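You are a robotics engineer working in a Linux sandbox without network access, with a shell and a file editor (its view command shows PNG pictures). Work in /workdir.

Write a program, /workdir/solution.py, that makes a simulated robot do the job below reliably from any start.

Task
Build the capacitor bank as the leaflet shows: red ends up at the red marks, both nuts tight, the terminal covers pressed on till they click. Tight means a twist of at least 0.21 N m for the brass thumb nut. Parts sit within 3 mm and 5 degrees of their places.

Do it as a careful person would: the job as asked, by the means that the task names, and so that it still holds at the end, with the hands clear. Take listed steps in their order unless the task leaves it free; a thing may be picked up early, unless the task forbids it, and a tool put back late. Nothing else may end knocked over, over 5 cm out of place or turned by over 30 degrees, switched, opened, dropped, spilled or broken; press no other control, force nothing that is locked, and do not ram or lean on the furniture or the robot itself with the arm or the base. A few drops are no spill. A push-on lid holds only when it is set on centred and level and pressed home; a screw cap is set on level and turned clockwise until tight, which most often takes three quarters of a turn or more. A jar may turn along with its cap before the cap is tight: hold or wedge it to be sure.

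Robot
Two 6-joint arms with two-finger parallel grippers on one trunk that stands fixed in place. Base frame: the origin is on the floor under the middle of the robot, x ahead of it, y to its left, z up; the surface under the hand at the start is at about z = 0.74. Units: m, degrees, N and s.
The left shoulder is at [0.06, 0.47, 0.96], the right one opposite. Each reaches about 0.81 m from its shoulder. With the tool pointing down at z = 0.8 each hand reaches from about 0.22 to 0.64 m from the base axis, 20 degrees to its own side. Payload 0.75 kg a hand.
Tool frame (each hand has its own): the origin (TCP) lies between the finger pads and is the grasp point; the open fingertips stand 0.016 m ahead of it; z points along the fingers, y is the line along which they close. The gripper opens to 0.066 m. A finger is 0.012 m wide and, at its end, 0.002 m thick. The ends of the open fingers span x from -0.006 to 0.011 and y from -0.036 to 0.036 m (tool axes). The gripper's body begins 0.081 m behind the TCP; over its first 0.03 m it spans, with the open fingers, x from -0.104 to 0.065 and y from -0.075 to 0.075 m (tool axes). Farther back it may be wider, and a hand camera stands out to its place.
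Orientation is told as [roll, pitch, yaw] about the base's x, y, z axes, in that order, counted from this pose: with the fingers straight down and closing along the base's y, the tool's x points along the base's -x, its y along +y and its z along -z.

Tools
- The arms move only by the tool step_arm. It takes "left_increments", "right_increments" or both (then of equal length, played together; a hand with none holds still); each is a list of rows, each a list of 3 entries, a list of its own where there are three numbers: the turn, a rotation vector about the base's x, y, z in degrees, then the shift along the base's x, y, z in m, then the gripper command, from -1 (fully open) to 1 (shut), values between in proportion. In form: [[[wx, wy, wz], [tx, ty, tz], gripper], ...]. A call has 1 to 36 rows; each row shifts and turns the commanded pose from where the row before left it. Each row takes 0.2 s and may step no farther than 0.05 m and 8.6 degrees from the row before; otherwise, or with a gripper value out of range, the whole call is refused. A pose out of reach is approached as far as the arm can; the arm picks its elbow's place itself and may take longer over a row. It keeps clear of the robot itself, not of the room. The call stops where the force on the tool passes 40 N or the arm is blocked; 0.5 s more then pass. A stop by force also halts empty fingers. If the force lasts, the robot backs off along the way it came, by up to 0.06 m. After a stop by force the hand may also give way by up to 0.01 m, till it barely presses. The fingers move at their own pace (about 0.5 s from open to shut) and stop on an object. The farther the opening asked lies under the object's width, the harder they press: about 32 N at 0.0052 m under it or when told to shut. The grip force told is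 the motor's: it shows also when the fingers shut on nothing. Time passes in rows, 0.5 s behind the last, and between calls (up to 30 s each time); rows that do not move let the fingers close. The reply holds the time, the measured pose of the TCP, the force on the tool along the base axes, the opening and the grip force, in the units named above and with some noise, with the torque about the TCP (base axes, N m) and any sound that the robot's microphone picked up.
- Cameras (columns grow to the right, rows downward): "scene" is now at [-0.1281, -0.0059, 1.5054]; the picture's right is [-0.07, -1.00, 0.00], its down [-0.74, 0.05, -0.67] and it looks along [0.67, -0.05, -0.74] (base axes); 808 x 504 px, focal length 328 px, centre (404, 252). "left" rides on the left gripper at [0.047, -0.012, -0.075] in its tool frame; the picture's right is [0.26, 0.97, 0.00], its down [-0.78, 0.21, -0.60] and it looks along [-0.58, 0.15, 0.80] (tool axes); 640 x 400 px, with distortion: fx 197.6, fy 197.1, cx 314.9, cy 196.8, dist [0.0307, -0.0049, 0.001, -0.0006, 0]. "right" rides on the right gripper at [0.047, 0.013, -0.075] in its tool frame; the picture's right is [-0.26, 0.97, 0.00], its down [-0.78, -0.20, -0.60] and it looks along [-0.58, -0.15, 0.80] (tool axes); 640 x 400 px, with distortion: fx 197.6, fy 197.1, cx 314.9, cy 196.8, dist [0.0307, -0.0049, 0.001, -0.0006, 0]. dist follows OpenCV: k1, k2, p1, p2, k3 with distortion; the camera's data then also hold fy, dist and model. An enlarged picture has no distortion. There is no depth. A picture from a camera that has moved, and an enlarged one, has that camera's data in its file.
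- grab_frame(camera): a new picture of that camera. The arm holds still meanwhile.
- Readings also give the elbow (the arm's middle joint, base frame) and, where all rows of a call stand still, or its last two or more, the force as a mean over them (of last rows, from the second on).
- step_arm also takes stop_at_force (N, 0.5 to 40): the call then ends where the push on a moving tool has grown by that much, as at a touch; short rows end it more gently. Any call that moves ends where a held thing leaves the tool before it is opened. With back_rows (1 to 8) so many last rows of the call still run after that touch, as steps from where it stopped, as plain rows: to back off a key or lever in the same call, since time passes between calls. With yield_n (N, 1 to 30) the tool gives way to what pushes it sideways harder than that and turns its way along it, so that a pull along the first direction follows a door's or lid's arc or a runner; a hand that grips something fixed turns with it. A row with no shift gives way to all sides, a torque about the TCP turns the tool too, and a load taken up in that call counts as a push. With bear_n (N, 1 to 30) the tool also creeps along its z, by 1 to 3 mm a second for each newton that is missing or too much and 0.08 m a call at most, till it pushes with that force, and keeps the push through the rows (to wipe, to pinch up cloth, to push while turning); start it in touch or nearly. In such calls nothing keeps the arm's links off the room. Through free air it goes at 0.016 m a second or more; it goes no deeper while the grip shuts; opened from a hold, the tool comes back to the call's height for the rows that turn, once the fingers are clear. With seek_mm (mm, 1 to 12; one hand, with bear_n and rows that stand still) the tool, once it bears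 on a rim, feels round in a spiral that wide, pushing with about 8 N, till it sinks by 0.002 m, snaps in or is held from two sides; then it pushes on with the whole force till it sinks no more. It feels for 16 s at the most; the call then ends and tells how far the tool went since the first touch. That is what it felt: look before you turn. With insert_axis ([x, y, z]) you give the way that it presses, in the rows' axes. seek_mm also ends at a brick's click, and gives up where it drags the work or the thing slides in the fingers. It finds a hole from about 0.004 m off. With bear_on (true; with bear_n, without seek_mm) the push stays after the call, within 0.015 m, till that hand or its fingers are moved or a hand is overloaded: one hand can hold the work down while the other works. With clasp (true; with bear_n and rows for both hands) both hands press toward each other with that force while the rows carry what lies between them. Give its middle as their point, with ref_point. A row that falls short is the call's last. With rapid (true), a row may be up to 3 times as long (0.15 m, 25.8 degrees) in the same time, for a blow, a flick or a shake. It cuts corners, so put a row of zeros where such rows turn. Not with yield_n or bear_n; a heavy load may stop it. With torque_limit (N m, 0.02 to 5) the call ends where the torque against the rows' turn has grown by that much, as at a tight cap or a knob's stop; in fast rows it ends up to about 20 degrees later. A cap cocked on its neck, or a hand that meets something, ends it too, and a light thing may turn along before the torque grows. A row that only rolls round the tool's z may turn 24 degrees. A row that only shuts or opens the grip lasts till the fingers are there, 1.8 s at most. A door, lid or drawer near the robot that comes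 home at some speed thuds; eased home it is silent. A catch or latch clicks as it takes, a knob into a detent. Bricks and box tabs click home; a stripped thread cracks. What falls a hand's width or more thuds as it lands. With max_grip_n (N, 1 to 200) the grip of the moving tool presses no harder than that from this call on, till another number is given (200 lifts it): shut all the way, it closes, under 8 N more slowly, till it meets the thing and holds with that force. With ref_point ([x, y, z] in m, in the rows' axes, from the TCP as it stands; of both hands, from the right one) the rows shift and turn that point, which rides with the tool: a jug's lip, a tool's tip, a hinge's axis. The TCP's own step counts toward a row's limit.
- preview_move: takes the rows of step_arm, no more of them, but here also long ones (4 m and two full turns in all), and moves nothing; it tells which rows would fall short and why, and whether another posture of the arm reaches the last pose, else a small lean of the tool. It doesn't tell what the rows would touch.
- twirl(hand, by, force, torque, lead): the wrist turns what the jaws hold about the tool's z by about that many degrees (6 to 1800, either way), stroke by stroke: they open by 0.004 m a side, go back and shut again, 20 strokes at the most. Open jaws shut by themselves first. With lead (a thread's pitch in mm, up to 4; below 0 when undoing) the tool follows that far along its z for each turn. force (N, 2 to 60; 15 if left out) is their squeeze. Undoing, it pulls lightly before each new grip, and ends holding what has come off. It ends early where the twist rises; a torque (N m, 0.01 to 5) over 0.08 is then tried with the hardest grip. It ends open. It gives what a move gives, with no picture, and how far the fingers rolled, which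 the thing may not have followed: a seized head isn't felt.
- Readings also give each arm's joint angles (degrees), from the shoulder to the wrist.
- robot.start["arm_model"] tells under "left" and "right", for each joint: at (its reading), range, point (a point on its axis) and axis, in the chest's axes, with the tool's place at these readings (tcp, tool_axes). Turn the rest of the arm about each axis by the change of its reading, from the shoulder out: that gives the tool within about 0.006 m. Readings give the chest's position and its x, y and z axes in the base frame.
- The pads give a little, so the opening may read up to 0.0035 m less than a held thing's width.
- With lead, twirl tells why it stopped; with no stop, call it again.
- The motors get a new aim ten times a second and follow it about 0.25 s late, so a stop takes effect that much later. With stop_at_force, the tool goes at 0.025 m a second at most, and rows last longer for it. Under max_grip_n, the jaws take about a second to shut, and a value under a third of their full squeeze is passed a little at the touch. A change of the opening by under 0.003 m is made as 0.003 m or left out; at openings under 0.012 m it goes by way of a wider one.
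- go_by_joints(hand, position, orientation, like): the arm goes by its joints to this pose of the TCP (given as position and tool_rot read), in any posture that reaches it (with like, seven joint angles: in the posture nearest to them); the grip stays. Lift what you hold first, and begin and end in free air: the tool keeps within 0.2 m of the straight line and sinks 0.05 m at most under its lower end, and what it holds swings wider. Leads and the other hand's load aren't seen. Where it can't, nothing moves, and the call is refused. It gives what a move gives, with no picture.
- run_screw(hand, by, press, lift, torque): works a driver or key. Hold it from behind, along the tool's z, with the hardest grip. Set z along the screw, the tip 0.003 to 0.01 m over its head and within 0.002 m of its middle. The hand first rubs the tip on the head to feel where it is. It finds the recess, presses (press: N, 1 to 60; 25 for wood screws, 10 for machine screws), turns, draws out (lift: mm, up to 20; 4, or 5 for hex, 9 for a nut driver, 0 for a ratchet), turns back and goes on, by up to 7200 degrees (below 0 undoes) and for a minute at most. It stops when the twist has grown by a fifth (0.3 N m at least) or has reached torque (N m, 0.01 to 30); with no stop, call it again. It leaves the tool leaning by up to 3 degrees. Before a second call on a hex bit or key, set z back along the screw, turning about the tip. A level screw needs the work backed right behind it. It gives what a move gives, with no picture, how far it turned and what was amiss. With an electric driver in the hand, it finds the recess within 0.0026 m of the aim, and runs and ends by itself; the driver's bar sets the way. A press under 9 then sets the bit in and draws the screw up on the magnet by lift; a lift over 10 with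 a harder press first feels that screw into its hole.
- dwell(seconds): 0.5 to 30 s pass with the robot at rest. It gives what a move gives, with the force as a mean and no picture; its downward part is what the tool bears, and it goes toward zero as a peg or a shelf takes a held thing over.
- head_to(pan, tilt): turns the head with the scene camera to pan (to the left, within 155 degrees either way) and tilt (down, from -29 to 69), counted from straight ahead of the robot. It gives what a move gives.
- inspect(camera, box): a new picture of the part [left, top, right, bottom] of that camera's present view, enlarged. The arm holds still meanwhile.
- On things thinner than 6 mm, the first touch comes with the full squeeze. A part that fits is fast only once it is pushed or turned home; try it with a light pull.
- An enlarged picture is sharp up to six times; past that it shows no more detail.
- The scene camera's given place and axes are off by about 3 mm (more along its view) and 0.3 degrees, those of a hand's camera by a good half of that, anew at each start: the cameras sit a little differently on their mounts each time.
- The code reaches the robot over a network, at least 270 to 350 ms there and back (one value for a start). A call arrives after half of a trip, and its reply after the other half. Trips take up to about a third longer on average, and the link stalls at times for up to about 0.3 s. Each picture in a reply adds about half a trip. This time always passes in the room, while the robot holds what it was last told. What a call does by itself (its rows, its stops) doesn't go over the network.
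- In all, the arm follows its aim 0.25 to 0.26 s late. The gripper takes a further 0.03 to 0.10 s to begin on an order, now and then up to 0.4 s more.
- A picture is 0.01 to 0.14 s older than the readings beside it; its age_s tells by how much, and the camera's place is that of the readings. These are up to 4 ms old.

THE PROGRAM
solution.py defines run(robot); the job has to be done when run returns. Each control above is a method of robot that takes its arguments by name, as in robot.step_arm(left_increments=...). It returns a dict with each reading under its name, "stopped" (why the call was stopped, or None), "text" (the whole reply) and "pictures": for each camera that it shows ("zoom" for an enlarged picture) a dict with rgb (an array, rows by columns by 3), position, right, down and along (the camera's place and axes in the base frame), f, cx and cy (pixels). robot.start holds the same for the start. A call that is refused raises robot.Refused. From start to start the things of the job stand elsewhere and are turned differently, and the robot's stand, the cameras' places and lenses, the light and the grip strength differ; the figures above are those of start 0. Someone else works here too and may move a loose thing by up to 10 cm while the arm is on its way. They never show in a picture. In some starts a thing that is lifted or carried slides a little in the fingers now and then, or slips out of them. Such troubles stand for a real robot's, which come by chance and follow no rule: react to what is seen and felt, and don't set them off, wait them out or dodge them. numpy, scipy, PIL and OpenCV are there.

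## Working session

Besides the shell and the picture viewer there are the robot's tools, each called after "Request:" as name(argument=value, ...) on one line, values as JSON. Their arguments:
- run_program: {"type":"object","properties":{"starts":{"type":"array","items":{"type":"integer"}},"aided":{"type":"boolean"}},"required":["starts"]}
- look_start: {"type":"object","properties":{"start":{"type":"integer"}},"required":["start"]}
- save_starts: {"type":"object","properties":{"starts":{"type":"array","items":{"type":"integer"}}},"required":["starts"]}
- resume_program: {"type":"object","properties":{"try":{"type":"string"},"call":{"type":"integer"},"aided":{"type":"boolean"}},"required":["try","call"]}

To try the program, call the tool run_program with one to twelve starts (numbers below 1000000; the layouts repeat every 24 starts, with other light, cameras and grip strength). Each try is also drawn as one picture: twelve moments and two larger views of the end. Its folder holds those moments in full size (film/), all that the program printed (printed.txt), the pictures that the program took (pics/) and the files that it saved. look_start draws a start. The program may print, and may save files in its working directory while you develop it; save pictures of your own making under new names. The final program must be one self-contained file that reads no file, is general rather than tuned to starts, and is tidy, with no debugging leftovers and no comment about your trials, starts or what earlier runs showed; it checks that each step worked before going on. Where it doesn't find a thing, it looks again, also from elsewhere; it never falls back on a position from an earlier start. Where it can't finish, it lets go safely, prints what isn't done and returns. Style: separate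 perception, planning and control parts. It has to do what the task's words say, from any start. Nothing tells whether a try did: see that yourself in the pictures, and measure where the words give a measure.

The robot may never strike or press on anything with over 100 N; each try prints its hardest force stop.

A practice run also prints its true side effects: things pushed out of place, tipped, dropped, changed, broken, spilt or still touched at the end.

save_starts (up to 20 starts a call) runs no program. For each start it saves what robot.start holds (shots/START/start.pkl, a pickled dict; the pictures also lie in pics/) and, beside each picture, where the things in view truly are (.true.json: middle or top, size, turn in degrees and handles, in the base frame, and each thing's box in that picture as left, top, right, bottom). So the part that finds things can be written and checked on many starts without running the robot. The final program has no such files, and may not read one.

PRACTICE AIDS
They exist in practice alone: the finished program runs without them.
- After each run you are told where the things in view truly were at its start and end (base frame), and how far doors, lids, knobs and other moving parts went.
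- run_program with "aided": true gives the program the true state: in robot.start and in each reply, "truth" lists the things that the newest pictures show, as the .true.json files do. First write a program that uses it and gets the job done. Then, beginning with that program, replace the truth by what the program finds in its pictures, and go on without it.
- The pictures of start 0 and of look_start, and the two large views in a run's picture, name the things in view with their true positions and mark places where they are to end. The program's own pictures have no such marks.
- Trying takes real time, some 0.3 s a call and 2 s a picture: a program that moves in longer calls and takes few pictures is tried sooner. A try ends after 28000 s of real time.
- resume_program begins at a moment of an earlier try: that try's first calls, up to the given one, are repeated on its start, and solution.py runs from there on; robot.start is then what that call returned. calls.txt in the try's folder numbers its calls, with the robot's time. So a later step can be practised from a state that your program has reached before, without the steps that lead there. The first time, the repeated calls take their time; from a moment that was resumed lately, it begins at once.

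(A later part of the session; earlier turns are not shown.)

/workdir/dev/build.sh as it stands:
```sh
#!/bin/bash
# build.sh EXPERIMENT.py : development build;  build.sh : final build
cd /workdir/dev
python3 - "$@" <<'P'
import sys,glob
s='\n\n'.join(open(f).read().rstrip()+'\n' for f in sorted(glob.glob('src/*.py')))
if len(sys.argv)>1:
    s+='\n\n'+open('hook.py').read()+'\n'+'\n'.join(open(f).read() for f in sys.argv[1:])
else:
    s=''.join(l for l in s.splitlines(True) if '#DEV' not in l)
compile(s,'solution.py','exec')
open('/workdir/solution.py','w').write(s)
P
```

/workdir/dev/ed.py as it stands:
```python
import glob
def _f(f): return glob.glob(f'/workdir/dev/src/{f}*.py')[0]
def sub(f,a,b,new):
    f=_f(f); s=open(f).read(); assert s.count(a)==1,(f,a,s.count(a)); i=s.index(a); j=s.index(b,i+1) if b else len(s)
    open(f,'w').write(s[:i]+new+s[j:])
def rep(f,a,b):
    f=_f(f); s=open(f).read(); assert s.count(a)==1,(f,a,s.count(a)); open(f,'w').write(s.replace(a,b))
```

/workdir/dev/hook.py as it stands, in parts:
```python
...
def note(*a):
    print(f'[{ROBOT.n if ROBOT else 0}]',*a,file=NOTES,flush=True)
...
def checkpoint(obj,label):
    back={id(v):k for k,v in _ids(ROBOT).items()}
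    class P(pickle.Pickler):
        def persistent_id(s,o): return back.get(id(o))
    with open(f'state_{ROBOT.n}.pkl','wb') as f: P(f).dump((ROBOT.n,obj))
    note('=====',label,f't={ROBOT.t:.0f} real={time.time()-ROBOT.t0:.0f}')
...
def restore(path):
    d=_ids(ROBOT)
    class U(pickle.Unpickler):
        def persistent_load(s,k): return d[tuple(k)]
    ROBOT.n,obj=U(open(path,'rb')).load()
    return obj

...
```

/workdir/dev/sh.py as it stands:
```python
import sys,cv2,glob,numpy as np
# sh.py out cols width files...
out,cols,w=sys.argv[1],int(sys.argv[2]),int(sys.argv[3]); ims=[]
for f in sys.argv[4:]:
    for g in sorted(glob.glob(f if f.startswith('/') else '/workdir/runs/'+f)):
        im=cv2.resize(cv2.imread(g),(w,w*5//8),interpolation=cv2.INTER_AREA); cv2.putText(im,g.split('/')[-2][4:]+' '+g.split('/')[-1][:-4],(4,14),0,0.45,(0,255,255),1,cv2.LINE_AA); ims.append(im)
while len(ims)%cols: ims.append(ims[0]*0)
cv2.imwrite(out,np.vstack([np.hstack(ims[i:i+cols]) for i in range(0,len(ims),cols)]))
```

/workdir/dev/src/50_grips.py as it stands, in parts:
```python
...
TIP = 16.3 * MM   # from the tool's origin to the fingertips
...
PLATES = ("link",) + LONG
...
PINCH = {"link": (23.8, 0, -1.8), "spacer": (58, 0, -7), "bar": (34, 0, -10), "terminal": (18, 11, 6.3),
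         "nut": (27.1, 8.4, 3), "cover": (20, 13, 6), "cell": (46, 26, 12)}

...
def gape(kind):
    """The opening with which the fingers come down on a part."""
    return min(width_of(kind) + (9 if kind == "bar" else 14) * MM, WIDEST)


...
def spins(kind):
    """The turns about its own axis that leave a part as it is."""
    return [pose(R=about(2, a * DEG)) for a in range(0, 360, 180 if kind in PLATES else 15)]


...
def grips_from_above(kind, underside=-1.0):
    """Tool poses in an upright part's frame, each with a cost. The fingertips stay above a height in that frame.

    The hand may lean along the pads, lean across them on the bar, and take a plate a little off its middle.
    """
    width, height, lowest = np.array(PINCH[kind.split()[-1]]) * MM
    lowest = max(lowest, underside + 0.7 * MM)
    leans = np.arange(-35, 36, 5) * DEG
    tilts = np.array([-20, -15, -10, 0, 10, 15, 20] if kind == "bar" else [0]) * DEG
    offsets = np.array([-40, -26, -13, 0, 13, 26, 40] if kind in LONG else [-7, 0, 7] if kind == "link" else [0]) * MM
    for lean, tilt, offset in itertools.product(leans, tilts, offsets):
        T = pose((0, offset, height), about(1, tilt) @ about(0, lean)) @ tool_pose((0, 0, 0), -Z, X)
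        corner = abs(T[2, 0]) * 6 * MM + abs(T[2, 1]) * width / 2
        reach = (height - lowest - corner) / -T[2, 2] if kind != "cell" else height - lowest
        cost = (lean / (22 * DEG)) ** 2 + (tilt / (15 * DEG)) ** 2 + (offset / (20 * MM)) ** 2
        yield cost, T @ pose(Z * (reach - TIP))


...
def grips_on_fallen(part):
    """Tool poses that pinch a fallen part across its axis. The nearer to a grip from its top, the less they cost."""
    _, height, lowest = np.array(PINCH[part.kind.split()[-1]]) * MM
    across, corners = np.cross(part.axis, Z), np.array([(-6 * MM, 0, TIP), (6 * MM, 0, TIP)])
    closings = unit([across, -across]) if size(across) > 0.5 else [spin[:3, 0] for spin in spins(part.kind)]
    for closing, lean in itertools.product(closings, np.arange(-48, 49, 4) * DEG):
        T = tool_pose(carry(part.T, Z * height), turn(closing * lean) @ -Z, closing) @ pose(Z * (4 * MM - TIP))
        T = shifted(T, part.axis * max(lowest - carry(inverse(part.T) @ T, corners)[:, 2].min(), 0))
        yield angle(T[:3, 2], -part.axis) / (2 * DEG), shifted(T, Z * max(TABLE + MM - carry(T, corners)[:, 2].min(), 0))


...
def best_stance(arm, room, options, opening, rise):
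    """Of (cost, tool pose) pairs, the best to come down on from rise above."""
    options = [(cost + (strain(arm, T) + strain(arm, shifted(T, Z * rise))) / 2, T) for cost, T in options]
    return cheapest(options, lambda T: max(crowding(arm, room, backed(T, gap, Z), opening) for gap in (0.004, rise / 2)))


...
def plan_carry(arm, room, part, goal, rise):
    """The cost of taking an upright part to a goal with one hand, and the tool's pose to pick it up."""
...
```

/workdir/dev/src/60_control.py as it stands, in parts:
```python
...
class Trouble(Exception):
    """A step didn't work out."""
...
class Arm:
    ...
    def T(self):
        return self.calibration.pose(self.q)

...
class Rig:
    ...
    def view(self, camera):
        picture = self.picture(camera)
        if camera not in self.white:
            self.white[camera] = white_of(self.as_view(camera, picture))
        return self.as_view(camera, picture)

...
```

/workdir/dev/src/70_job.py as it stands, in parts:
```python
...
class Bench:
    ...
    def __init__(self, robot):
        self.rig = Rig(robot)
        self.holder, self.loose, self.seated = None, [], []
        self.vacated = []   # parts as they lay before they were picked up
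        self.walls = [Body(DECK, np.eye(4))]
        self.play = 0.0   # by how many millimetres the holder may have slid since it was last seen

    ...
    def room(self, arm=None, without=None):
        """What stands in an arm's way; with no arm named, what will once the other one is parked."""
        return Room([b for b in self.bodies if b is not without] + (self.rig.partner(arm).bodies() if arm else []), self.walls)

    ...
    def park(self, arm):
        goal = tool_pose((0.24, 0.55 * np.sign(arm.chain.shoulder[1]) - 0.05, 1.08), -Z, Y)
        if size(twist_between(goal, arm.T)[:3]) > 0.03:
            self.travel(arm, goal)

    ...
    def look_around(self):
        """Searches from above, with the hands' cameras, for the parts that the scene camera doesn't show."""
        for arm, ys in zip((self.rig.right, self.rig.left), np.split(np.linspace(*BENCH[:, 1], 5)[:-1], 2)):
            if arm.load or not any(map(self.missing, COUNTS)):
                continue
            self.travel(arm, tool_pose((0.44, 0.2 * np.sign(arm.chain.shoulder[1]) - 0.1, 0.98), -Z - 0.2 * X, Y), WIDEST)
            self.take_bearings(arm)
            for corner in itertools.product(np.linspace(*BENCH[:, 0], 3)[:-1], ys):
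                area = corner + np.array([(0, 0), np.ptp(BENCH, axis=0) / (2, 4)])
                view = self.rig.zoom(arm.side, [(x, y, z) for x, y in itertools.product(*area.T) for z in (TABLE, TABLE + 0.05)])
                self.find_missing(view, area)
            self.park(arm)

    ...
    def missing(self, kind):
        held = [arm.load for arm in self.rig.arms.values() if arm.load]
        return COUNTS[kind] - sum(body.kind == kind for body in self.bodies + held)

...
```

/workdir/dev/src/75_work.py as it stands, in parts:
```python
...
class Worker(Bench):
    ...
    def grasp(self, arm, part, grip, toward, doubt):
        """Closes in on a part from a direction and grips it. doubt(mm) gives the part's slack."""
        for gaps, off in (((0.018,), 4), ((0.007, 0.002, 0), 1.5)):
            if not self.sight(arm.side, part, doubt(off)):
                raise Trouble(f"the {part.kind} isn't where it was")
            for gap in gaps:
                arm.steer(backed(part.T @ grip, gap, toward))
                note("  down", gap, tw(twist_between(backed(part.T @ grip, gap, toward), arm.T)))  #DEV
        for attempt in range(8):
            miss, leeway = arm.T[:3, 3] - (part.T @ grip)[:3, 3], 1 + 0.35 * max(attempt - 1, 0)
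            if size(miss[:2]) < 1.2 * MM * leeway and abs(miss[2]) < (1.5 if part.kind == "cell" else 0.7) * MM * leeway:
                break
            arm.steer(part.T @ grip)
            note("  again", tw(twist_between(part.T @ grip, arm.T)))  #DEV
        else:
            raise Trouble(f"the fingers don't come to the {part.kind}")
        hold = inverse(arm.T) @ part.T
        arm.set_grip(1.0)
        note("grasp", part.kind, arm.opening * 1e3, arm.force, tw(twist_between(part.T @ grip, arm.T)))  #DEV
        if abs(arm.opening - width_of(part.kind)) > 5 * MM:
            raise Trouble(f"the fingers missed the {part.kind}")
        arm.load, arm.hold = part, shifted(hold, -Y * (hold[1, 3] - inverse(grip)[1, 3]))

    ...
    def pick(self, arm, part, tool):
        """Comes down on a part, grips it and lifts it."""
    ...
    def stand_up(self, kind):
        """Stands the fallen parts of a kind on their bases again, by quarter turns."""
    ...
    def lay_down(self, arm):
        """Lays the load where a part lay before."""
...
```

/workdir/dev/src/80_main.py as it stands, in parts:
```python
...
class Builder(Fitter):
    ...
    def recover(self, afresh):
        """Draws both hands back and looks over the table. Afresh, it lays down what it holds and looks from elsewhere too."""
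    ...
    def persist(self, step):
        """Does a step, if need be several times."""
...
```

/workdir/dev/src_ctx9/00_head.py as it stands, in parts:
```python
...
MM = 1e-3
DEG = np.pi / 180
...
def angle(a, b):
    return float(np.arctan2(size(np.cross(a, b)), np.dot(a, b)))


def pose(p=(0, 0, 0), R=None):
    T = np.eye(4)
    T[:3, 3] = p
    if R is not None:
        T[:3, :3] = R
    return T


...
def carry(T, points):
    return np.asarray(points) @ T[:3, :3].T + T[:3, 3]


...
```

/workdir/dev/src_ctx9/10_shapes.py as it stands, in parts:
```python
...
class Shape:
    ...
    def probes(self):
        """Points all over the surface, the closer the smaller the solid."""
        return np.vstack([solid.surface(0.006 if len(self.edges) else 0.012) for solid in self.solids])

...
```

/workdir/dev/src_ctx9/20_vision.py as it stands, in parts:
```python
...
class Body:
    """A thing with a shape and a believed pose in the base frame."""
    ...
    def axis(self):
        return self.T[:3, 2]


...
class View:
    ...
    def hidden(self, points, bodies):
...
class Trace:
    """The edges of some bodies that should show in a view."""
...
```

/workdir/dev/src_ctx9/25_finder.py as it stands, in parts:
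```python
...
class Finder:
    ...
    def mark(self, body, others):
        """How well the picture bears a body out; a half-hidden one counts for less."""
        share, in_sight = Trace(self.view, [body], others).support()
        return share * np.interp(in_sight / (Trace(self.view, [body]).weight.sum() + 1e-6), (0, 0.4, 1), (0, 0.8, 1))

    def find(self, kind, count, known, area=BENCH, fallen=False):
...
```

View /tmp/b.jpg

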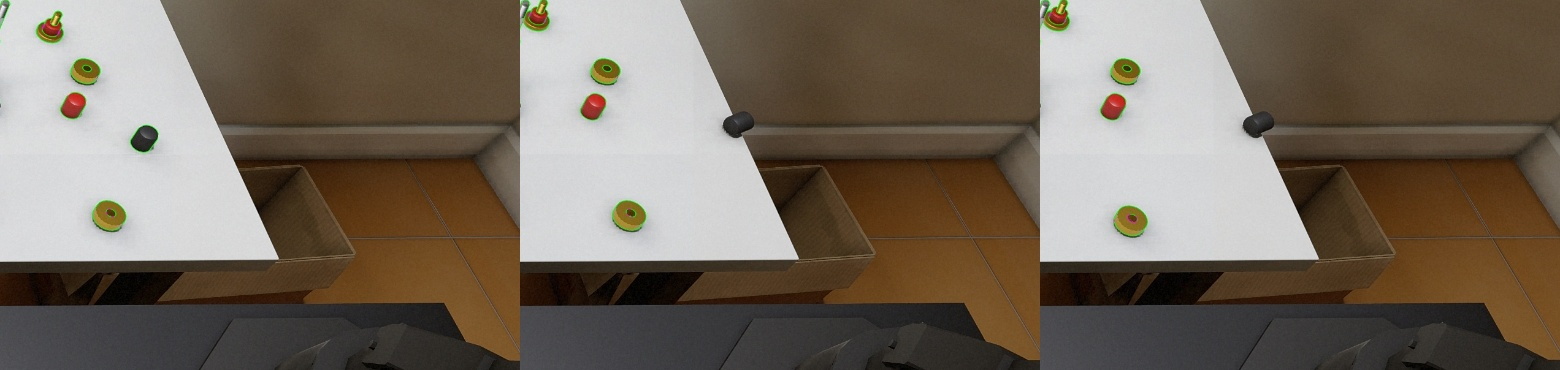

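```bash
cd /workdir/dev; python3 - <<'E'
import cv2,numpy as np,glob
i=cv2.imread('/workdir/runs/038_start8/o0136_survey.jpg')
a=cv2.resize(i[230:430,1150:1450],None,fx=2.6,fy=2.6,interpolation=cv2.INTER_CUBIC); b=cv2.resize(i[400:530,1630:1760],(520,520),interpolation=cv2.INTER_CUBIC)
cv2.imwrite('/tmp/b.jpg',np.hstack([a,b]))
E
sed -n 1,150p src/20_vision.py
```

```text
# ======================================================================================
# Perception: fitting shapes to pictures
# ======================================================================================

class Body:
    """A thing with a shape and a believed pose in the base frame."""

    def __init__(self, shape, T, kind=""):
        self.shape, self.T, self.kind = shape, T, kind

    @property
    def p(self):
        return self.T[:3, 3]

    @property
    def axis(self):
        return self.T[:3, 2]


def tints(rgb):
    """The colour qualities of white-balanced pixels (0 to 1), in the order of their numbers."""
    r, g, b = rgb[..., 0], rgb[..., 1], rgb[..., 2]
    warm = np.minimum(r, g)
    low, high = np.minimum(warm, b), np.maximum(np.maximum(r, g), b)
    scale = 1 / (high + 0.06)
    pale = 0.45 * np.log(low + 0.04)
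    return np.stack([pale, -0.45 * np.log(high + 0.04),
                     np.maximum((r - np.maximum(g, b)) * scale - 0.15, 0),
                     np.maximum((b - np.maximum(r, g)) * scale, 0),
                     np.maximum((g - np.maximum(r, b)) * scale, 0) * 2,
                     np.maximum((warm - b - 2 * np.maximum(g - r, 0)) * scale, 0) * 1.2,
                     pale, 0 * pale], -1)


def greyness(rgb):
    """1 for pixels without colour, 0 for those with a clear one."""
    return np.clip((0.42 - np.ptp(rgb, axis=-1) / (rgb.max(-1) + 0.1)) / 0.14, 0, 1)


class View:
    """A picture. Its camera sits at mount in the frame T, which is the hand for a hand's camera."""

    def __init__(self, picture, T, mount, white=(1, 1, 1)):
        self.rgb = picture["rgb"].astype(np.float32) / (255 * np.array(white, np.float32))
        self.focal = np.array([picture["f"], picture.get("fy", picture["f"])])
        self.centre = np.array([picture["cx"], picture["cy"]]) - 0.5
        self.bend = picture.get("dist")
        self.T, self.mount = T, mount
        self.screens = []   # bodies that only hide others
        self.plain = 0.6    # how much a sharp edge counts if its colours are off, as they are in the hand's shade

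    @property
    def camera(self):
        return self.T @ self.mount

    def grain(self):
        """The contrast that the picture's noise gives to a step of two pixels."""
        rows = sum(self.rgb[k:k - 3:6] for k in range(3)) / 3
        return np.median(np.linalg.norm(rows[:, 2::3] - rows[:, :-2:3], axis=2) / (rows[:, 1:-1:3].mean(2) + 0.15))

    def project(self, points):
        """Pixels of points; those behind or far beside the camera come out far off the picture."""
        local = carry(inverse(self.camera), points)
        flat = local[..., :2] / np.maximum(local[..., 2:], 1e-4)
        if self.bend is not None:
            k1, k2, p1, p2, _ = self.bend
            a, b = flat[..., 0], flat[..., 1]
            square = np.minimum(a * a + b * b, 5.0)
            flat = flat * (1 + k1 * square + k2 * square ** 2)[..., None] + np.stack(
                [2 * p1 * a * b + p2 * (square + 2 * a * a), p1 * (square + 2 * b * b) + 2 * p2 * a * b], -1
            ) * (square < 5.0)[..., None]
        return np.where(local[..., 2:] > 1e-3, flat * self.focal + self.centre, -1e4)

    def rays(self, pixels):
        flat = (np.array(pixels, float) - self.centre) / self.focal
        if self.bend is not None:
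            flat = cv2.undistortPoints(flat.reshape(-1, 1, 2), np.eye(3), np.array(self.bend)).reshape(flat.shape)
        return unit(np.concatenate([flat, np.ones_like(flat[..., :1])], -1) @ self.camera[:3, :3].T)

    def on_level(self, pixels, z):
        rays, eye = self.rays(pixels), self.camera[:3, 3]
        return eye + rays * (z - eye[2]) / rays[..., 2:]

    def inside(self, pixels, border=3):
        return ((pixels > border) & (pixels < np.array(self.rgb.shape[1::-1]) - 1 - border)).all(-1)

    def sample(self, pixels):
        pixels = pixels.astype(np.float32)
        return cv2.remap(self.rgb, pixels[..., 0], pixels[..., 1], cv2.INTER_LINEAR, borderMode=cv2.BORDER_REPLICATE)

    def hidden(self, points, bodies):
        covered = np.zeros(len(points), bool)
        for body in list(bodies) + self.screens:
            back = inverse(body.T)
            open_ones = np.flatnonzero(~covered)
            start = carry(back, points[open_ones])
            ray = carry(back, self.camera[:3, 3]) - start
            for solid in body.shape.solids:
                covered[open_ones[solid.blocks(start, ray)]] = True
        return covered


class Trace:
    """The edges of some bodies that should show in a view."""

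    def __init__(self, view, bodies, others=()):
        self.view, self.bodies = view, bodies
        eye = view.camera[:3, 3]
        rows = [body.shape.outline(carry(inverse(body.T), eye)) for body in bodies]
        self.owner = np.repeat(np.arange(len(bodies)), [len(r) for r in rows])
        self.rows = np.vstack(rows)
        self.update()
        self.keep(view.inside(self.pixels) & (self.weight > 0.02) & ((self.tint != PLAIN) | (view.plain > 0)))
        lifted = self.points + 0.5 * MM * (self.world[:, 3] + unit(eye - self.points))
        self.keep(~view.hidden(lifted, list(bodies) + [b for b in others if b not in bodies]))

    def keep(self, chosen):
        self.rows, self.owner = self.rows[chosen], self.owner[chosen]
        self.update()

    def update(self):
        """Projects the edges anew from the present poses."""
        poses = np.array([body.T for body in self.bodies])[self.owner]
        self.world = np.einsum("nij,nkj->nki", poses[:, :3, :3], self.rows[:, :12].reshape(-1, 4, 3))
        self.points = self.world[:, 0] + poses[:, :3, 3]
        self.tint = self.rows[:, 12].astype(int)
        self.pixels = self.view.project(self.points)
        along, inward = (self.view.project(self.points + 1e-4 * self.world[:, k]) - self.pixels for k in (1, 2))
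        self.normal = unit(along[:, ::-1] * (1, -1))
        self.normal *= np.where((self.normal * inward).sum(1) < 0, -1, 1)[:, None]
        self.weight = np.minimum(np.linalg.norm(along, axis=1) / 1e-4 * self.rows[:, 13] / 5, 1.5)

    @property
    def keys(self):
        """For each edge: its tint * 8 + the direction of its normal, in eighths of a turn."""
        return self.tint * 8 + np.round(np.arctan2(self.normal[:, 1], self.normal[:, 0]) / (np.pi / 4)).astype(int) % 8

    def motion(self, thing):
        """How the pixels move with a twist of a body or of the view (rows by 2 by 6)."""
        camera = self.view.camera
        local = carry(inverse(camera), self.points)
        per_shift = (camera[:3, :2].T[None] - (local[:, :2] / local[:, 2:])[:, :, None] * camera[:3, 2]) \
            * (self.view.focal[0] / local[:, 2])[:, None, None]
        rates = np.concatenate([per_shift, np.cross((self.points - thing.T[:3, 3])[:, None], per_shift)], 2)
        if thing is self.view:
            return -rates
        return rates * np.array([body is thing for body in self.bodies])[self.owner][:, None, None]

    def match(self, reach):
```

View /tmp/b.jpg

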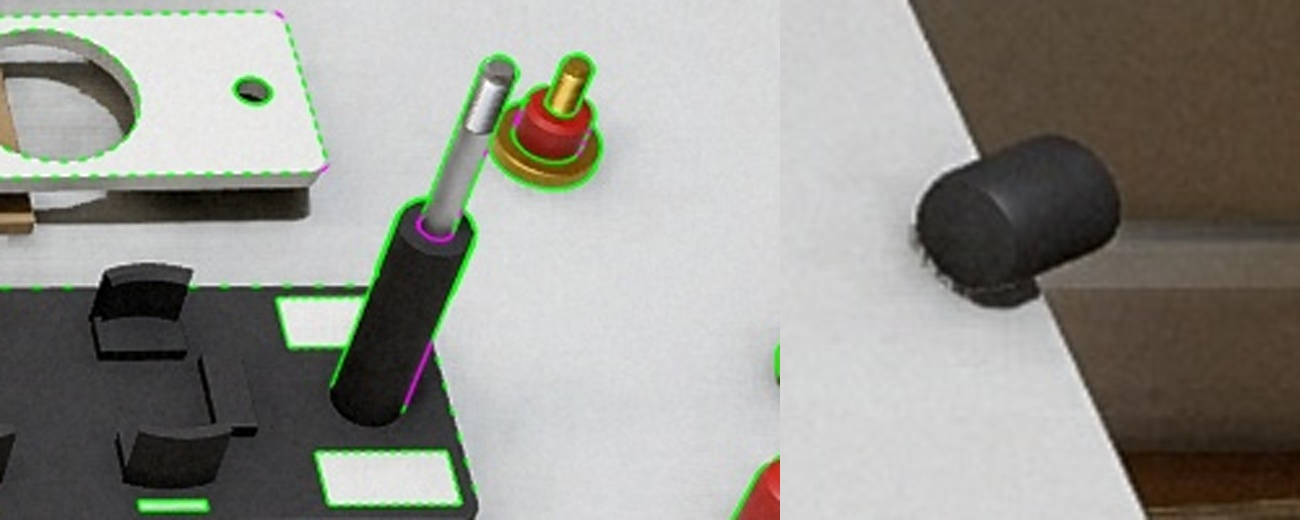

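```bash
cd /workdir/dev; python3 - <<'E'
from ed import *
rep('25','''        return share * np.interp(in_sight / (Trace(self.view, [body]).weight.sum() + 1e-6), (0, 0.4, 1), (0, 0.8, 1))
''','''        core = carry(body.T, (body.shape.probes[::3] + body.shape.probes.mean(0)) / 2)
        shown = min(in_sight / (Trace(self.view, [body]).weight.sum() + 1e-6),
                    1.2 - self.view.hidden(core, [other for other in others if other is not body]).mean())
        return share * np.interp(shown, (0, 0.4, 1), (0, 0.8, 1))
''')
rep('50','''    The hand may lean along the pads,''','''    A round part's axis crosses the pads well behind their tips, or it would be squeezed out. The hand may lean along the pads,''')
rep('50','''    lowest = max(lowest, underside + 0.7 * MM)
''','''    height, lowest = height + 7 * MM * (kind not in PLATES + ("cell",)), max(lowest, underside + 0.7 * MM)
''')
rep('50','"nut": (27.1, 8.4, 3), "cover": (20, 13, 6)','"nut": (27.1, 8.4, 2.5), "cover": (20, 11, 6)')
rep('50','@ pose(Z * (4 * MM - TIP))\n','@ pose(Z * (6 * MM - TIP))\n')
rep('70','''        self.vacated = []   # parts as they lay before they were picked up
''','''        self.vacated = []   # parts as they lay before they were picked up
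        self.missed = None   # the last part that a hand's camera didn't show where it was thought to be
''')
rep('70','''        for arm, ys in zip(''','''        self.loose = [part for part in self.loose if part is not self.missed]
        for arm, ys in zip(''')
rep('75','''                raise Trouble(f"the {part.kind} isn't where it was")''','''                self.missed = part
                raise Trouble(f"the {part.kind} isn't where it was")''')
E
cat > exp19.py <<'E'
def job(robot):
    global laying_cost, grips_on_fallen
    B=restore('/workdir/runs/037_start8/state_50.pkl'); B.missed=None; arm=B.rig.right
    real_cost,real_grips=laying_cost,grips_on_fallen
    def tell(kind):
        for p in B.loose:
            if p.kind==kind: note('BELIEF',kind,(p.p*1e3).round(1),p.axis.round(2))
    for kind,flip in (('red terminal',0),('nut',1),('red cover',1),('black cover',0),('white terminal',0)):
        try:
            part=min((p for p in B.loose if p.kind==kind),key=lambda p:-p.p[0])
            grips=[(0,T@s@g) for T in [part.T] for c,g in grips_from_above(kind,0) if abs(g[1,2])>0.56 for s in spins(kind)]
            cost,tool=best_stance(arm,B.room(without=part),grips,gape(kind),0.045)
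            B.pick(arm,part,tool)
            laying_cost=lambda kind,T: ((angle(T[:3,2],Z)-90*DEG)/(4*DEG))**2
            B.vacated=[Body(b.shape,b.T,'x') for b in B.vacated[-1:]]; B.lay_down(arm); tell(kind)
            if flip:
                cost,tool=best_stance(arm,B.room(without=part),[(90-c,T) for c,T in real_grips(part)],gape(kind),0.045)
                B.pick(arm,part,tool)
                laying_cost=lambda kind,T: ((angle(T[:3,2],Z)-180*DEG)/(6*DEG))**2
                B.vacated=[Body(b.shape,b.T,'x') for b in B.vacated[-1:]]; B.lay_down(arm); tell(kind)
            laying_cost=real_cost; B.loose.remove(part); B.vacated=[]
            B.recover(False); checkpoint(B,'dropped '+kind); tell(kind)
            def step():
                if B.missing(kind): raise Trouble('missing')
                B.stand_up(kind)
                if B.rig.laden: B.lay_down(B.rig.laden); raise Trouble('laden')
                part=min((p for p in B.loose if p.kind==kind),key=lambda p:-p.p[0])
                B.pick(arm,part,plan_carry(arm,B.room(without=part),part,None,0)[1]); B.lay_down(arm)
            B.persist(step); B.park(arm); checkpoint(B,'stood '+kind); tell(kind)
        except Trouble as e:
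            note('FAILED',kind,e); laying_cost=real_cost
            try: B.recover(True)
            except Trouble as e: note('FAILED recover',e)
    B.recover(False)
E
./build.sh exp19.py
```

```text
(no output)
```

Request:
resume_program(try="037_start8", call=50)

```text
start 8: the program ran to its end; ended at 1009 s after 550 calls; force stops 0; side effects: none; picture: runs/039_start8/film.png
truly, at the start (base frame, m): capacitor cell middle [0.322, 0.206, 0.763], turned 159.0 degrees; capacitor cell middle [0.471, 0.228, 0.792], turned 74.0 degrees; capacitor cell middle [0.361, 0.064, 0.763], turned -103.0 degrees; capacitor cell middle [0.395, 0.152, 0.792], turned 102.0 degrees; capacitor cell middle [0.681, 0.178, 0.763], turned 17.0 degrees; capacitor cell middle [0.547, 0.228, 0.792], turned 130.0 degrees; link bar middle [0.37, -0.058, 0.756], turned -7.0 degrees; link bar middle [0.362, -0.109, 0.756], turned -10.0 degrees; link bar middle [0.354, -0.161, 0.756], turned -8.0 degrees; link bar middle [0.347, -0.212, 0.756], turned -6.0 degrees; link bar middle [0.339, -0.263, 0.756], turned -9.0 degrees; cell spacer middle [0.566, -0.118, 0.759], turned -89.0 degrees; clamp bar middle [0.643, -0.117, 0.761], turned -89.0 degrees; red terminal middle [0.55, -0.418, 0.756], turned -74.0 degrees; white terminal middle [0.657, -0.464, 0.756], turned -142.0 degrees; red terminal cover middle [0.44, -0.412, 0.751], turned -157.0 degrees
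truly, at the end (base frame, m): capacitor cell middle [0.322, 0.206, 0.763], turned 159.0 degrees; capacitor cell middle [0.471, 0.228, 0.792], turned 74.0 degrees; capacitor cell middle [0.361, 0.064, 0.763], turned -103.0 degrees; capacitor cell middle [0.395, 0.152, 0.792], turned 102.0 degrees; capacitor cell middle [0.681, 0.178, 0.763], turned 17.0 degrees; capacitor cell middle [0.547, 0.228, 0.792], turned 130.0 degrees; link bar middle [0.37, -0.058, 0.756], turned -7.0 degrees; link bar middle [0.362, -0.109, 0.756], turned -10.0 degrees; link bar middle [0.354, -0.161, 0.756], turned -8.0 degrees; link bar middle [0.347, -0.212, 0.756], turned -6.0 degrees; link bar middle [0.339, -0.263, 0.756], turned -9.0 degrees; cell spacer middle [0.566, -0.118, 0.759], turned -89.0 degrees; clamp bar middle [0.643, -0.117, 0.761], turned -89.0 degrees; red terminal middle [0.549, -0.387, 0.756], turned -74.0 degrees; white terminal middle [0.658, -0.462, 0.756], turned -125.0 degrees; red terminal cover middle [0.442, -0.354, 0.751], turned -32.0 degrees
```

```bash
cd /workdir/dev; ./ln 039_start8 50 900 130 | grep -v "still\|tracked\|bearings\|] down\|again\|travel\|] line\|] sink"
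```

```text
[53] sight right red terminal 0.97 309 [0 0.2 -0.2 0 0 0]
[55] sight right red terminal 0.95 312 [0 -0.4 -0.1 0 0 0]
[59] grasp red terminal 16.6 [-15 2 1.4] [0.9 -0.4 0.6 0.1 -0.1 0.1]
[61] sight right red terminal 0.93 198 [-0.3 0.5 0.2 0.1 0.3 0]
[74] BELIEF red terminal [552.6 -390.8 753] [0.15 -0.94 -0.31]
[89] red terminal [0.34 0.27 0.22] 19 [0.56 -0.4 0.74]
[89] red terminal [0.96] 1 [0.56 -0.39 0.75]
[89] ===== dropped red terminal t=193 real=60
[89] BELIEF red terminal [555.5 -393 753] [0.3 -0.9 -0.31]
[89] take 34.053300630111046 right [0.56 -0.39 0.75]
[92] sight right red terminal 0.93 293 [-0.9 0.5 0.5 0.3 0.1 -0.6]
[94] sight right red terminal 0.96 294 [-0.1 -0.3 0.6 0.3 0.1 0]
[101] grasp red terminal 16.6 [-11.5 0.6 7.4] [0.2 0 1 -0.6 -0.3 -0.1]
[103] sight right red terminal 0.91 171 [0.1 0.4 0 0.2 0 0.2]
[116] NO BEARINGS
[117] sight right red terminal 0.93 321 [-0.3 6.3 0.1 -0.1 -0.1 4.8]
[119] sight right red terminal 0.93 322 [0 0.1 0 0 -0.1 0]
[123] grasp red terminal 16.6 [-10.3 -2.9 4.7] [0.8 0.2 0.2 -0.2 0.2 -0.1]
[125] sight right red terminal 0.81 220 [-0.3 -0.1 -0.1 0.1 0.3 0]
[137] ===== stood red terminal t=282 real=122
[137] BELIEF red terminal [554.4 -382.4 740] [0 0 1]
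[140] sight right nut 1.00 106 [0.5 -0.3 0.1 -0.2 0.1 -2.5]
[141] sight right nut 1.00 106 [0 -0.1 0.1 -0.2 0.1 -0.1]
[143] sight right nut 1.00 106 [0 0.2 -0.1 0 0 0]
[147] grasp nut 26.700000000000003 [-4.4 0.2 7.5] [0 0.3 -0.7 -0.1 -0.6 -0.1]
[149] sight right nut 1.00 96 [-0.3 -0.2 0.2 -0.6 -0.3 0]
[159] BELIEF nut [350.1 -418.1 740] [0 0 1]
[159] BELIEF nut [491 -415.7 753.5] [0.16 -0.99 0]
[161] NO BEARINGS
[162] sight right nut 0.88 166 [-3.2 -3.3 -0.1 0 0 1.3]
[163] sight right nut 0.87 166 [0 0 0 0 0 -0.1]
[165] sight right nut 0.85 166 [0 0.4 -0.3 0.1 0 0.1]
[169] grasp nut 26.3 [-0.5 0.9 6.8] [0.6 0 0.3 -0.3 -0.5 0.3]
[171] sight right nut 0.90 144 [0 -0.1 0.2 -0.1 0 0.1]
[181] BELIEF nut [350.1 -418.1 740] [0 0 1]
[181] BELIEF nut [486.4 -408.1 753] [0 0 -1]
[196] nut [0.79] 1 [0.48 -0.41 0.74]
[196] ===== dropped nut t=372 real=200
[196] BELIEF nut [350.1 -418.1 740] [0 0 1]
[196] BELIEF nut [483.7 -409.7 740.1] [0 0 1]
[199] sight right nut 0.60 126 [1.8 -2.5 -0.1 0.1 0 -0.3]
[200] sight right nut 0.84 164 [1.7 0 0.2 -0.1 -0.2 0.6]
[200] TROUBLE the nut lies the other way up
[200] ===== trouble t=383 real=206
[215] take 70.1511516912676 right [0.49 -0.41 0.75]
[218] sight right nut 0.88 165 [0.2 -0.6 0.4 -0.1 -0.1 1]
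[219] sight right nut 0.90 165 [0 -0.2 0.1 0 0 0.8]
[221] sight right nut 0.94 152 [-0.2 -0.2 -0.1 0 0 -1.9]
[230] grasp nut 26.3 [-8.9 0.8 12] [1.1 0.1 1.4 0.3 -0.1 -0.3]
[232] sight right nut 0.96 129 [0 0.5 0 -0.1 -0.1 0]
[243] take 43.609193529155384 right [0.49 -0.41 0.75]
[245] NO BEARINGS
[246] sight right nut 0.91 141 [1.3 -1.4 0.4 -0.2 0 -0.4]
[247] sight right nut 0.91 141 [0 0.1 0.3 0 0 0]
[249] sight right nut 0.94 139 [0 0.2 0.4 0 0 0]
[255] grasp nut 26.3 [-2.6 0 -0.1] [1.8 0.1 -0.6 0.2 -0.3 0]
[257] sight right nut 0.94 114 [-0.1 0.3 0 0 0 -0.1]
[259] NO BEARINGS
[267] take 41.03021558552615 right [0.49 -0.42 0.75]
[269] NO BEARINGS
[270] sight right nut 0.92 139 [-0.5 -0.5 0.4 -0.1 0 0]
[271] sight right nut 0.92 139 [0.1 0.1 0.3 0 0 0]
[273] sight right nut 0.94 132 [-0.1 0.6 0.3 0.1 0 0]
[280] grasp nut 26.3 [3 0.7 -0.1] [0.2 -0.4 1.2 -0.2 0.9 -0.1]
[282] sight right nut 0.98 105 [-0.2 0.3 -0.4 0.1 0 -0.2]
[284] NO BEARINGS
[293] take 37.618862048681216 right [0.49 -0.43 0.75]
[295] NO BEARINGS
[296] sight right nut 0.94 132 [0.5 -0.2 0.3 0 0 0]
[297] sight right nut 0.96 132 [0.1 0.2 0.2 0 0 -0.1]
[299] sight right nut 0.97 129 [-0.1 -0.1 0.1 0 0 0.1]
[303] grasp nut 26.3 [-4.8 -1 7] [0.7 -0.8 -0.9 -0.2 0.2 0.3]
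[305] sight right nut 0.98 108 [-0.2 0.2 0.1 0.1 0 0]
[318] sight right nut 0.94 126 [1.7 -0.1 0.2 -0.2 0 4.8]
[319] sight right nut 0.96 126 [-0.2 -0.1 0.2 -0.1 0 -0.1]
[321] sight right nut 0.99 126 [0 -0.1 0.3 -0.1 0 0]
[325] grasp nut 26.3 [-10.8 -0.7 5.3] [0.3 0.4 0.3 0 -0.2 -0.1]
[327] sight right nut 0.95 106 [-0.2 -0.1 0.6 0 -0.1 0]
[339] ===== stood nut t=589 real=382
[339] BELIEF nut [350.1 -418 740] [0 0 1]
[339] BELIEF nut [490.7 -408.5 740] [0 0 1]
[342] sight right red cover 0.92 105 [-0.6 0.6 -0.3 -0.4 0 6.6]
[343] sight right red cover 0.95 105 [0.1 -0.1 -0.2 -0.2 -0.1 0.5]
[345] sight right red cover 0.94 104 [-0.2 0.1 -0.2 0.1 0 0.2]
[349] grasp red cover 18.5 [-0.2 -0.6 0.7] [1.4 -0.1 -0.2 0.5 -0.4 -0.2]
[351] sight right red cover 0.96 84 [-0.9 -0.2 -0.3 -0.2 0.4 0]
[363] BELIEF red cover [442.2 -386.4 750] [0.14 -0.99 0]
[365] NO BEARINGS
[366] sight right red cover 0.69 106 [0.7 5 -0.1 0 0 0.9]
[367] sight right red cover 0.57 103 [-0.5 0.7 0 0 0 -1.5]
[368] sight right red cover 0.71 106 [0 0.2 0 0 0 -0.1]
[370] sight right red cover 0.77 108 [-0.2 -0.4 -0.1 0 0 -0.2]
[374] grasp red cover 17.7 [-2 -1.2 7] [0.5 -0.5 0.2 -0.5 -0.3 -0.1]
[376] sight right red cover 0.93 82 [-0.3 0.6 -0.6 -2 -0.3 0.2]
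[386] BELIEF red cover [438.8 -366.7 750] [0.17 -0.98 0]
[401] red cover [0.42 0.4 0.38] 19 [0.44 -0.36 0.74]
[401] red cover [0.89] 1 [0.44 -0.35 0.75]
[401] ===== dropped red cover t=680 real=467
[401] BELIEF red cover [439.5 -347.9 749.9] [0.14 -0.99 0]
[401] take 25.147917021338053 right [0.44 -0.35 0.75]
[404] sight right red cover 0.92 112 [0.2 -0.4 -0.2 0 0 0.1]
[405] sight right red cover 0.92 112 [0.1 0 0 -0.1 0 0]
[407] sight right red cover 0.93 112 [0 0 -0.2 0 0 -0.1]
[415] grasp red cover 18.700000000000003 [-10.1 0.3 12.3] [-1.3 -0.3 1.1 -0.1 -0.5 -0.6]
[417] sight right red cover 0.86 86 [0.1 0.4 0.1 -0.1 0 -1.3]
[434] sight right red cover 0.99 101 [-0.5 -0.5 0.1 -0.2 0.3 1]
[435] sight right red cover 0.96 103 [-0.2 0.1 0 0.1 0.5 -0.2]
[437] sight right red cover 0.96 102 [0.1 0 0 -0.1 0.3 0.1]
[441] grasp red cover 18.700000000000003 [-1.4 -1.4 6.4] [1.5 -0.6 0.1 -0.3 -0.7 -0.4]
[443] sight right red cover 0.76 85 [0 0.5 -0.5 1.6 -0.8 0]
[455] ===== stood red cover t=790 real=555
[455] BELIEF red cover [446.4 -350.2 740] [0 0 1]
[458] sight right black cover 0.90 105 [-0.2 0.1 0.1 -0.1 0 3.2]
[459] sight right black cover 0.88 105 [0 0.1 0.1 0 -0.1 0.3]
[461] sight right black cover 0.86 107 [-0.3 -0.2 0.1 -0.2 0.1 -0.1]
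[465] grasp black cover 18.700000000000003 [-7.4 0.1 6.5] [-0.2 0 0.5 0 0.1 0]
[467] sight right black cover 0.93 84 [-0.1 -0.1 0.2 -0.4 0 0]
[469] NO BEARINGS
[477] BELIEF black cover [399.1 -447 750] [0.16 -0.99 0]
[490] black cover [0.54 0.4 0.35] 19 [0.4 -0.45 0.74]
[490] black cover [0.85 0 0] 4 [0.4 -0.46 0.75]
[490] ===== dropped black cover t=838 real=602
[490] BELIEF black cover [403.3 -463.4 750.2] [-0.15 0.99 0]
[490] take 25.230485910008145 right [0.4 -0.46 0.75]
[492] NO BEARINGS
[493] sight right black cover 0.60 112 [-0.4 1.9 0 0 0 -1]
[494] sight right black cover 0.73 104 [0.3 -2.2 0 -0.2 0 -0.1]
[494] TROUBLE the black cover lies the other way up
[494] ===== trouble t=853 real=609
[509] take 25.12262139405063 right [0.4 -0.44 0.75]
[512] sight right black cover 0.78 112 [0.3 -0.6 0 -0.1 0 -0.2]
[513] sight right black cover 0.78 104 [-0.3 2 0 0 0 -0.1]
[514] sight right black cover 0.83 112 [0 0.2 -0.1 -0.2 0 0]
[516] sight right black cover 0.84 114 [0 0.8 -0.2 -0.5 -0.1 0.1]
[524] grasp black cover 18.599999999999998 [-2 -4.3 6.8] [-2 0.1 1.1 -0.9 -0.4 -0.4]
[526] sight right black cover 0.57 87 [-0.1 -2.2 2.3 1 0.2 -0.8]
[528] NO BEARINGS
[538] NO BEARINGS
[539] sight right black cover 0.80 113 [-1.8 1.3 0.1 -0.3 0 3.7]
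[540] sight right black cover 0.79 86 [-1.1 0.1 -0.1 0.1 -0.1 1.5]
[541] sight right black cover 0.86 113 [0 -0.1 0.1 -0.1 -0.1 0.1]
[543] sight right black cover 0.79 114 [-0.2 0.1 0.1 0 0 0]
[547] grasp black cover 17.9 [0.5 1.8 7.3] [1.1 -0.1 0 0.4 1 -0.4]
[549] sight right black cover 0.72 76 [-0.5 -0.3 0.7 0.4 0.3 0]
[551] NO BEARINGS
[560] ===== stood black cover t=956 real=689
[560] BELIEF black cover [398.6 -437.8 740] [0 0 1]
[562] NO BEARINGS
[563] sight right white terminal 0.88 300 [0.2 -0.2 0.5 -0.3 0.2 -4.1]
[565] sight right white terminal 0.95 292 [-0.1 -0.2 0.2 0 0 0]
[570] grasp white terminal 24.8 [-4.7 1.2 0.2] [-1.3 0.1 -0.8 -0.1 0.4 -0.1]
[570] FAILED white terminal the fingers missed the white terminal
```

```bash
cd /workdir/dev; python3 sh.py /tmp/b.jpg 4 400 '039_start8/o0366*' '039_start8/o0370*' '039_start8/o0404*' '039_start8/o0493*' '039_start8/o0494*' '039_start8/o0512*' '039_start8/o0526*' '039_start8/o0541*'
```

```text
(no output)
```

View /tmp/b.jpg

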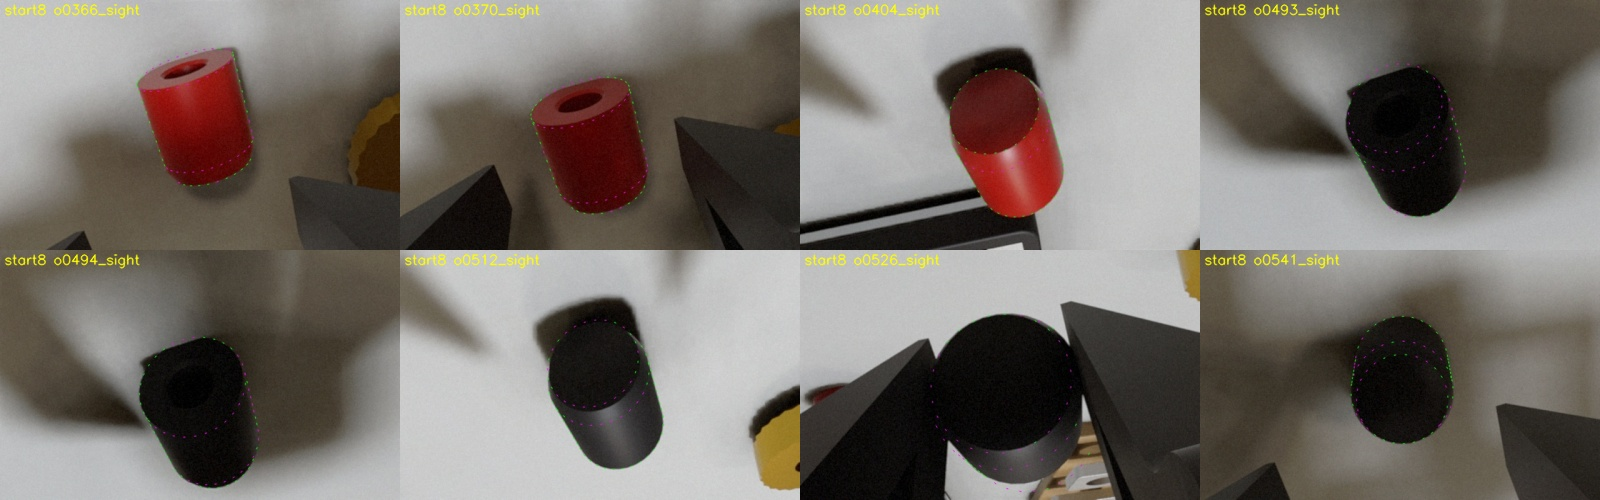

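```bash
cd /workdir/dev; wc -l src/*; cat build.sh; grep -n "PINCH" -A14 src/50_grips* | head -60
```

```text
    95 src/00_head.py
   180 src/10_shapes.py
    95 src/15_parts.py
   343 src/20_vision.py
   166 src/25_finder.py
   111 src/40_arm.py
    72 src/45_room.py
   306 src/50_grips.py
   269 src/60_control.py
   198 src/70_job.py
   398 src/75_work.py
   172 src/77_fasten.py
   105 src/80_main.py
  2510 total
#!/bin/bash
# build.sh EXPERIMENT.py : development build;  build.sh : final build
cd /workdir/dev
python3 - "$@" <<'P'
import sys,glob
s='\n\n'.join(open(f).read().rstrip()+'\n' for f in sorted(glob.glob('src/*.py')))
if len(sys.argv)>1:
    s+='\n\n'+open('hook.py').read()+'\n'+'\n'.join(open(f).read() for f in sys.argv[1:])
else:
    s=''.join(l for l in s.splitlines(True) if '#DEV' not in l)
compile(s,'solution.py','exec')
open('/workdir/solution.py','w').write(s)
P
43:PINCH = {"link": (23.8, 0, -1.8), "spacer": (58, 0, -7), "bar": (34, 0, -10), "terminal": (18, 11, 6.3),
44-         "nut": (27.1, 8.4, 2.5), "cover": (20, 11, 6), "cell": (46, 26, 12)}
45-
46-
47-def width_of(kind):
48:    return PINCH[kind.split()[-1]][0] * MM
49-
50-
51-def gape(kind):
52-    """The opening with which the fingers come down on a part."""
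53-    return min(width_of(kind) + (9 if kind == "bar" else 14) * MM, WIDEST)
54-
55-
56-def tool_pose(p, forward, closing):
57-    forward = unit(forward)
58-    closing = unit(closing - np.dot(closing, forward) * forward)
59-    return pose(p, np.array([np.cross(closing, forward), closing, forward]).T)
60-
61-
62-def spins(kind):
--
79:    width, height, lowest = np.array(PINCH[kind.split()[-1]]) * MM
80-    height, lowest = height + 7 * MM * (kind not in PLATES + ("cell",)), max(lowest, underside + 0.7 * MM)
81-    leans = np.arange(-35, 36, 5) * DEG
82-    tilts = np.array([-20, -15, -10, 0, 10, 15, 20] if kind == "bar" else [0]) * DEG
83-    offsets = np.array([-40, -26, -13, 0, 13, 26, 40] if kind in LONG else [-7, 0, 7] if kind == "link" else [0]) * MM
84-    for lean, tilt, offset in itertools.product(leans, tilts, offsets):
85-        T = pose((0, offset, height), about(1, tilt) @ about(0, lean)) @ tool_pose((0, 0, 0), -Z, X)
86-        corner = abs(T[2, 0]) * 6 * MM + abs(T[2, 1]) * width / 2
87-        reach = (height - lowest - corner) / -T[2, 2] if kind != "cell" else height - lowest
88-        cost = (lean / (22 * DEG)) ** 2 + (tilt / (15 * DEG)) ** 2 + (offset / (20 * MM)) ** 2
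89-        yield cost, T @ pose(Z * (reach - TIP))
90-
91-
92-def end_frame(end):
93-    """A cell's frame turned so that its z points to an end (1 red, -1 white)."""
--
114:    _, height, lowest = np.array(PINCH[part.kind.split()[-1]]) * MM
115-    across, corners = np.cross(part.axis, Z), np.array([(-6 * MM, 0, TIP), (6 * MM, 0, TIP)])
116-    closings = unit([across, -across]) if size(across) > 0.5 else [spin[:3, 0] for spin in spins(part.kind)]
117-    for closing, lean in itertools.product(closings, np.arange(-48, 49, 4) * DEG):
118-        T = tool_pose(carry(part.T, Z * height), turn(closing * lean) @ -Z, closing) @ pose(Z * (6 * MM - TIP))
119-        T = shifted(T, part.axis * max(lowest - carry(inverse(part.T) @ T, corners)[:, 2].min(), 0))
120-        yield angle(T[:3, 2], -part.axis) / (2 * DEG), shifted(T, Z * max(TABLE + MM - carry(T, corners)[:, 2].min(), 0))
121-
122-
123-def backed(T, distance, toward=None):
124-    """A tool pose drawn back between the pads: along the fingers, or as nearly toward a direction as may be."""
125-    way = -T[:3, 2] if toward is None else unit(toward - (toward @ T[:3, 1]) * T[:3, 1])
126-    return shifted(T, way * distance)
127-
128-
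--
247:    from_below = end_frame(-goal[2, 2]) @ tool_pose(Z * (PINCH["cell"][2] * MM + TIP), -Z, X)
248-    if taker is not placer:
249-        return [from_below] + [tool_pose(X * (TIP - 6 * MM), -X, Y * side) for side in (1, -1)]
250-    return [grip for cost, grip in placing_grips(taker, room, goal)[:4] if cost < np.inf] + [from_below]
251-
252-
253-def turning_stance(arm, seat):
```

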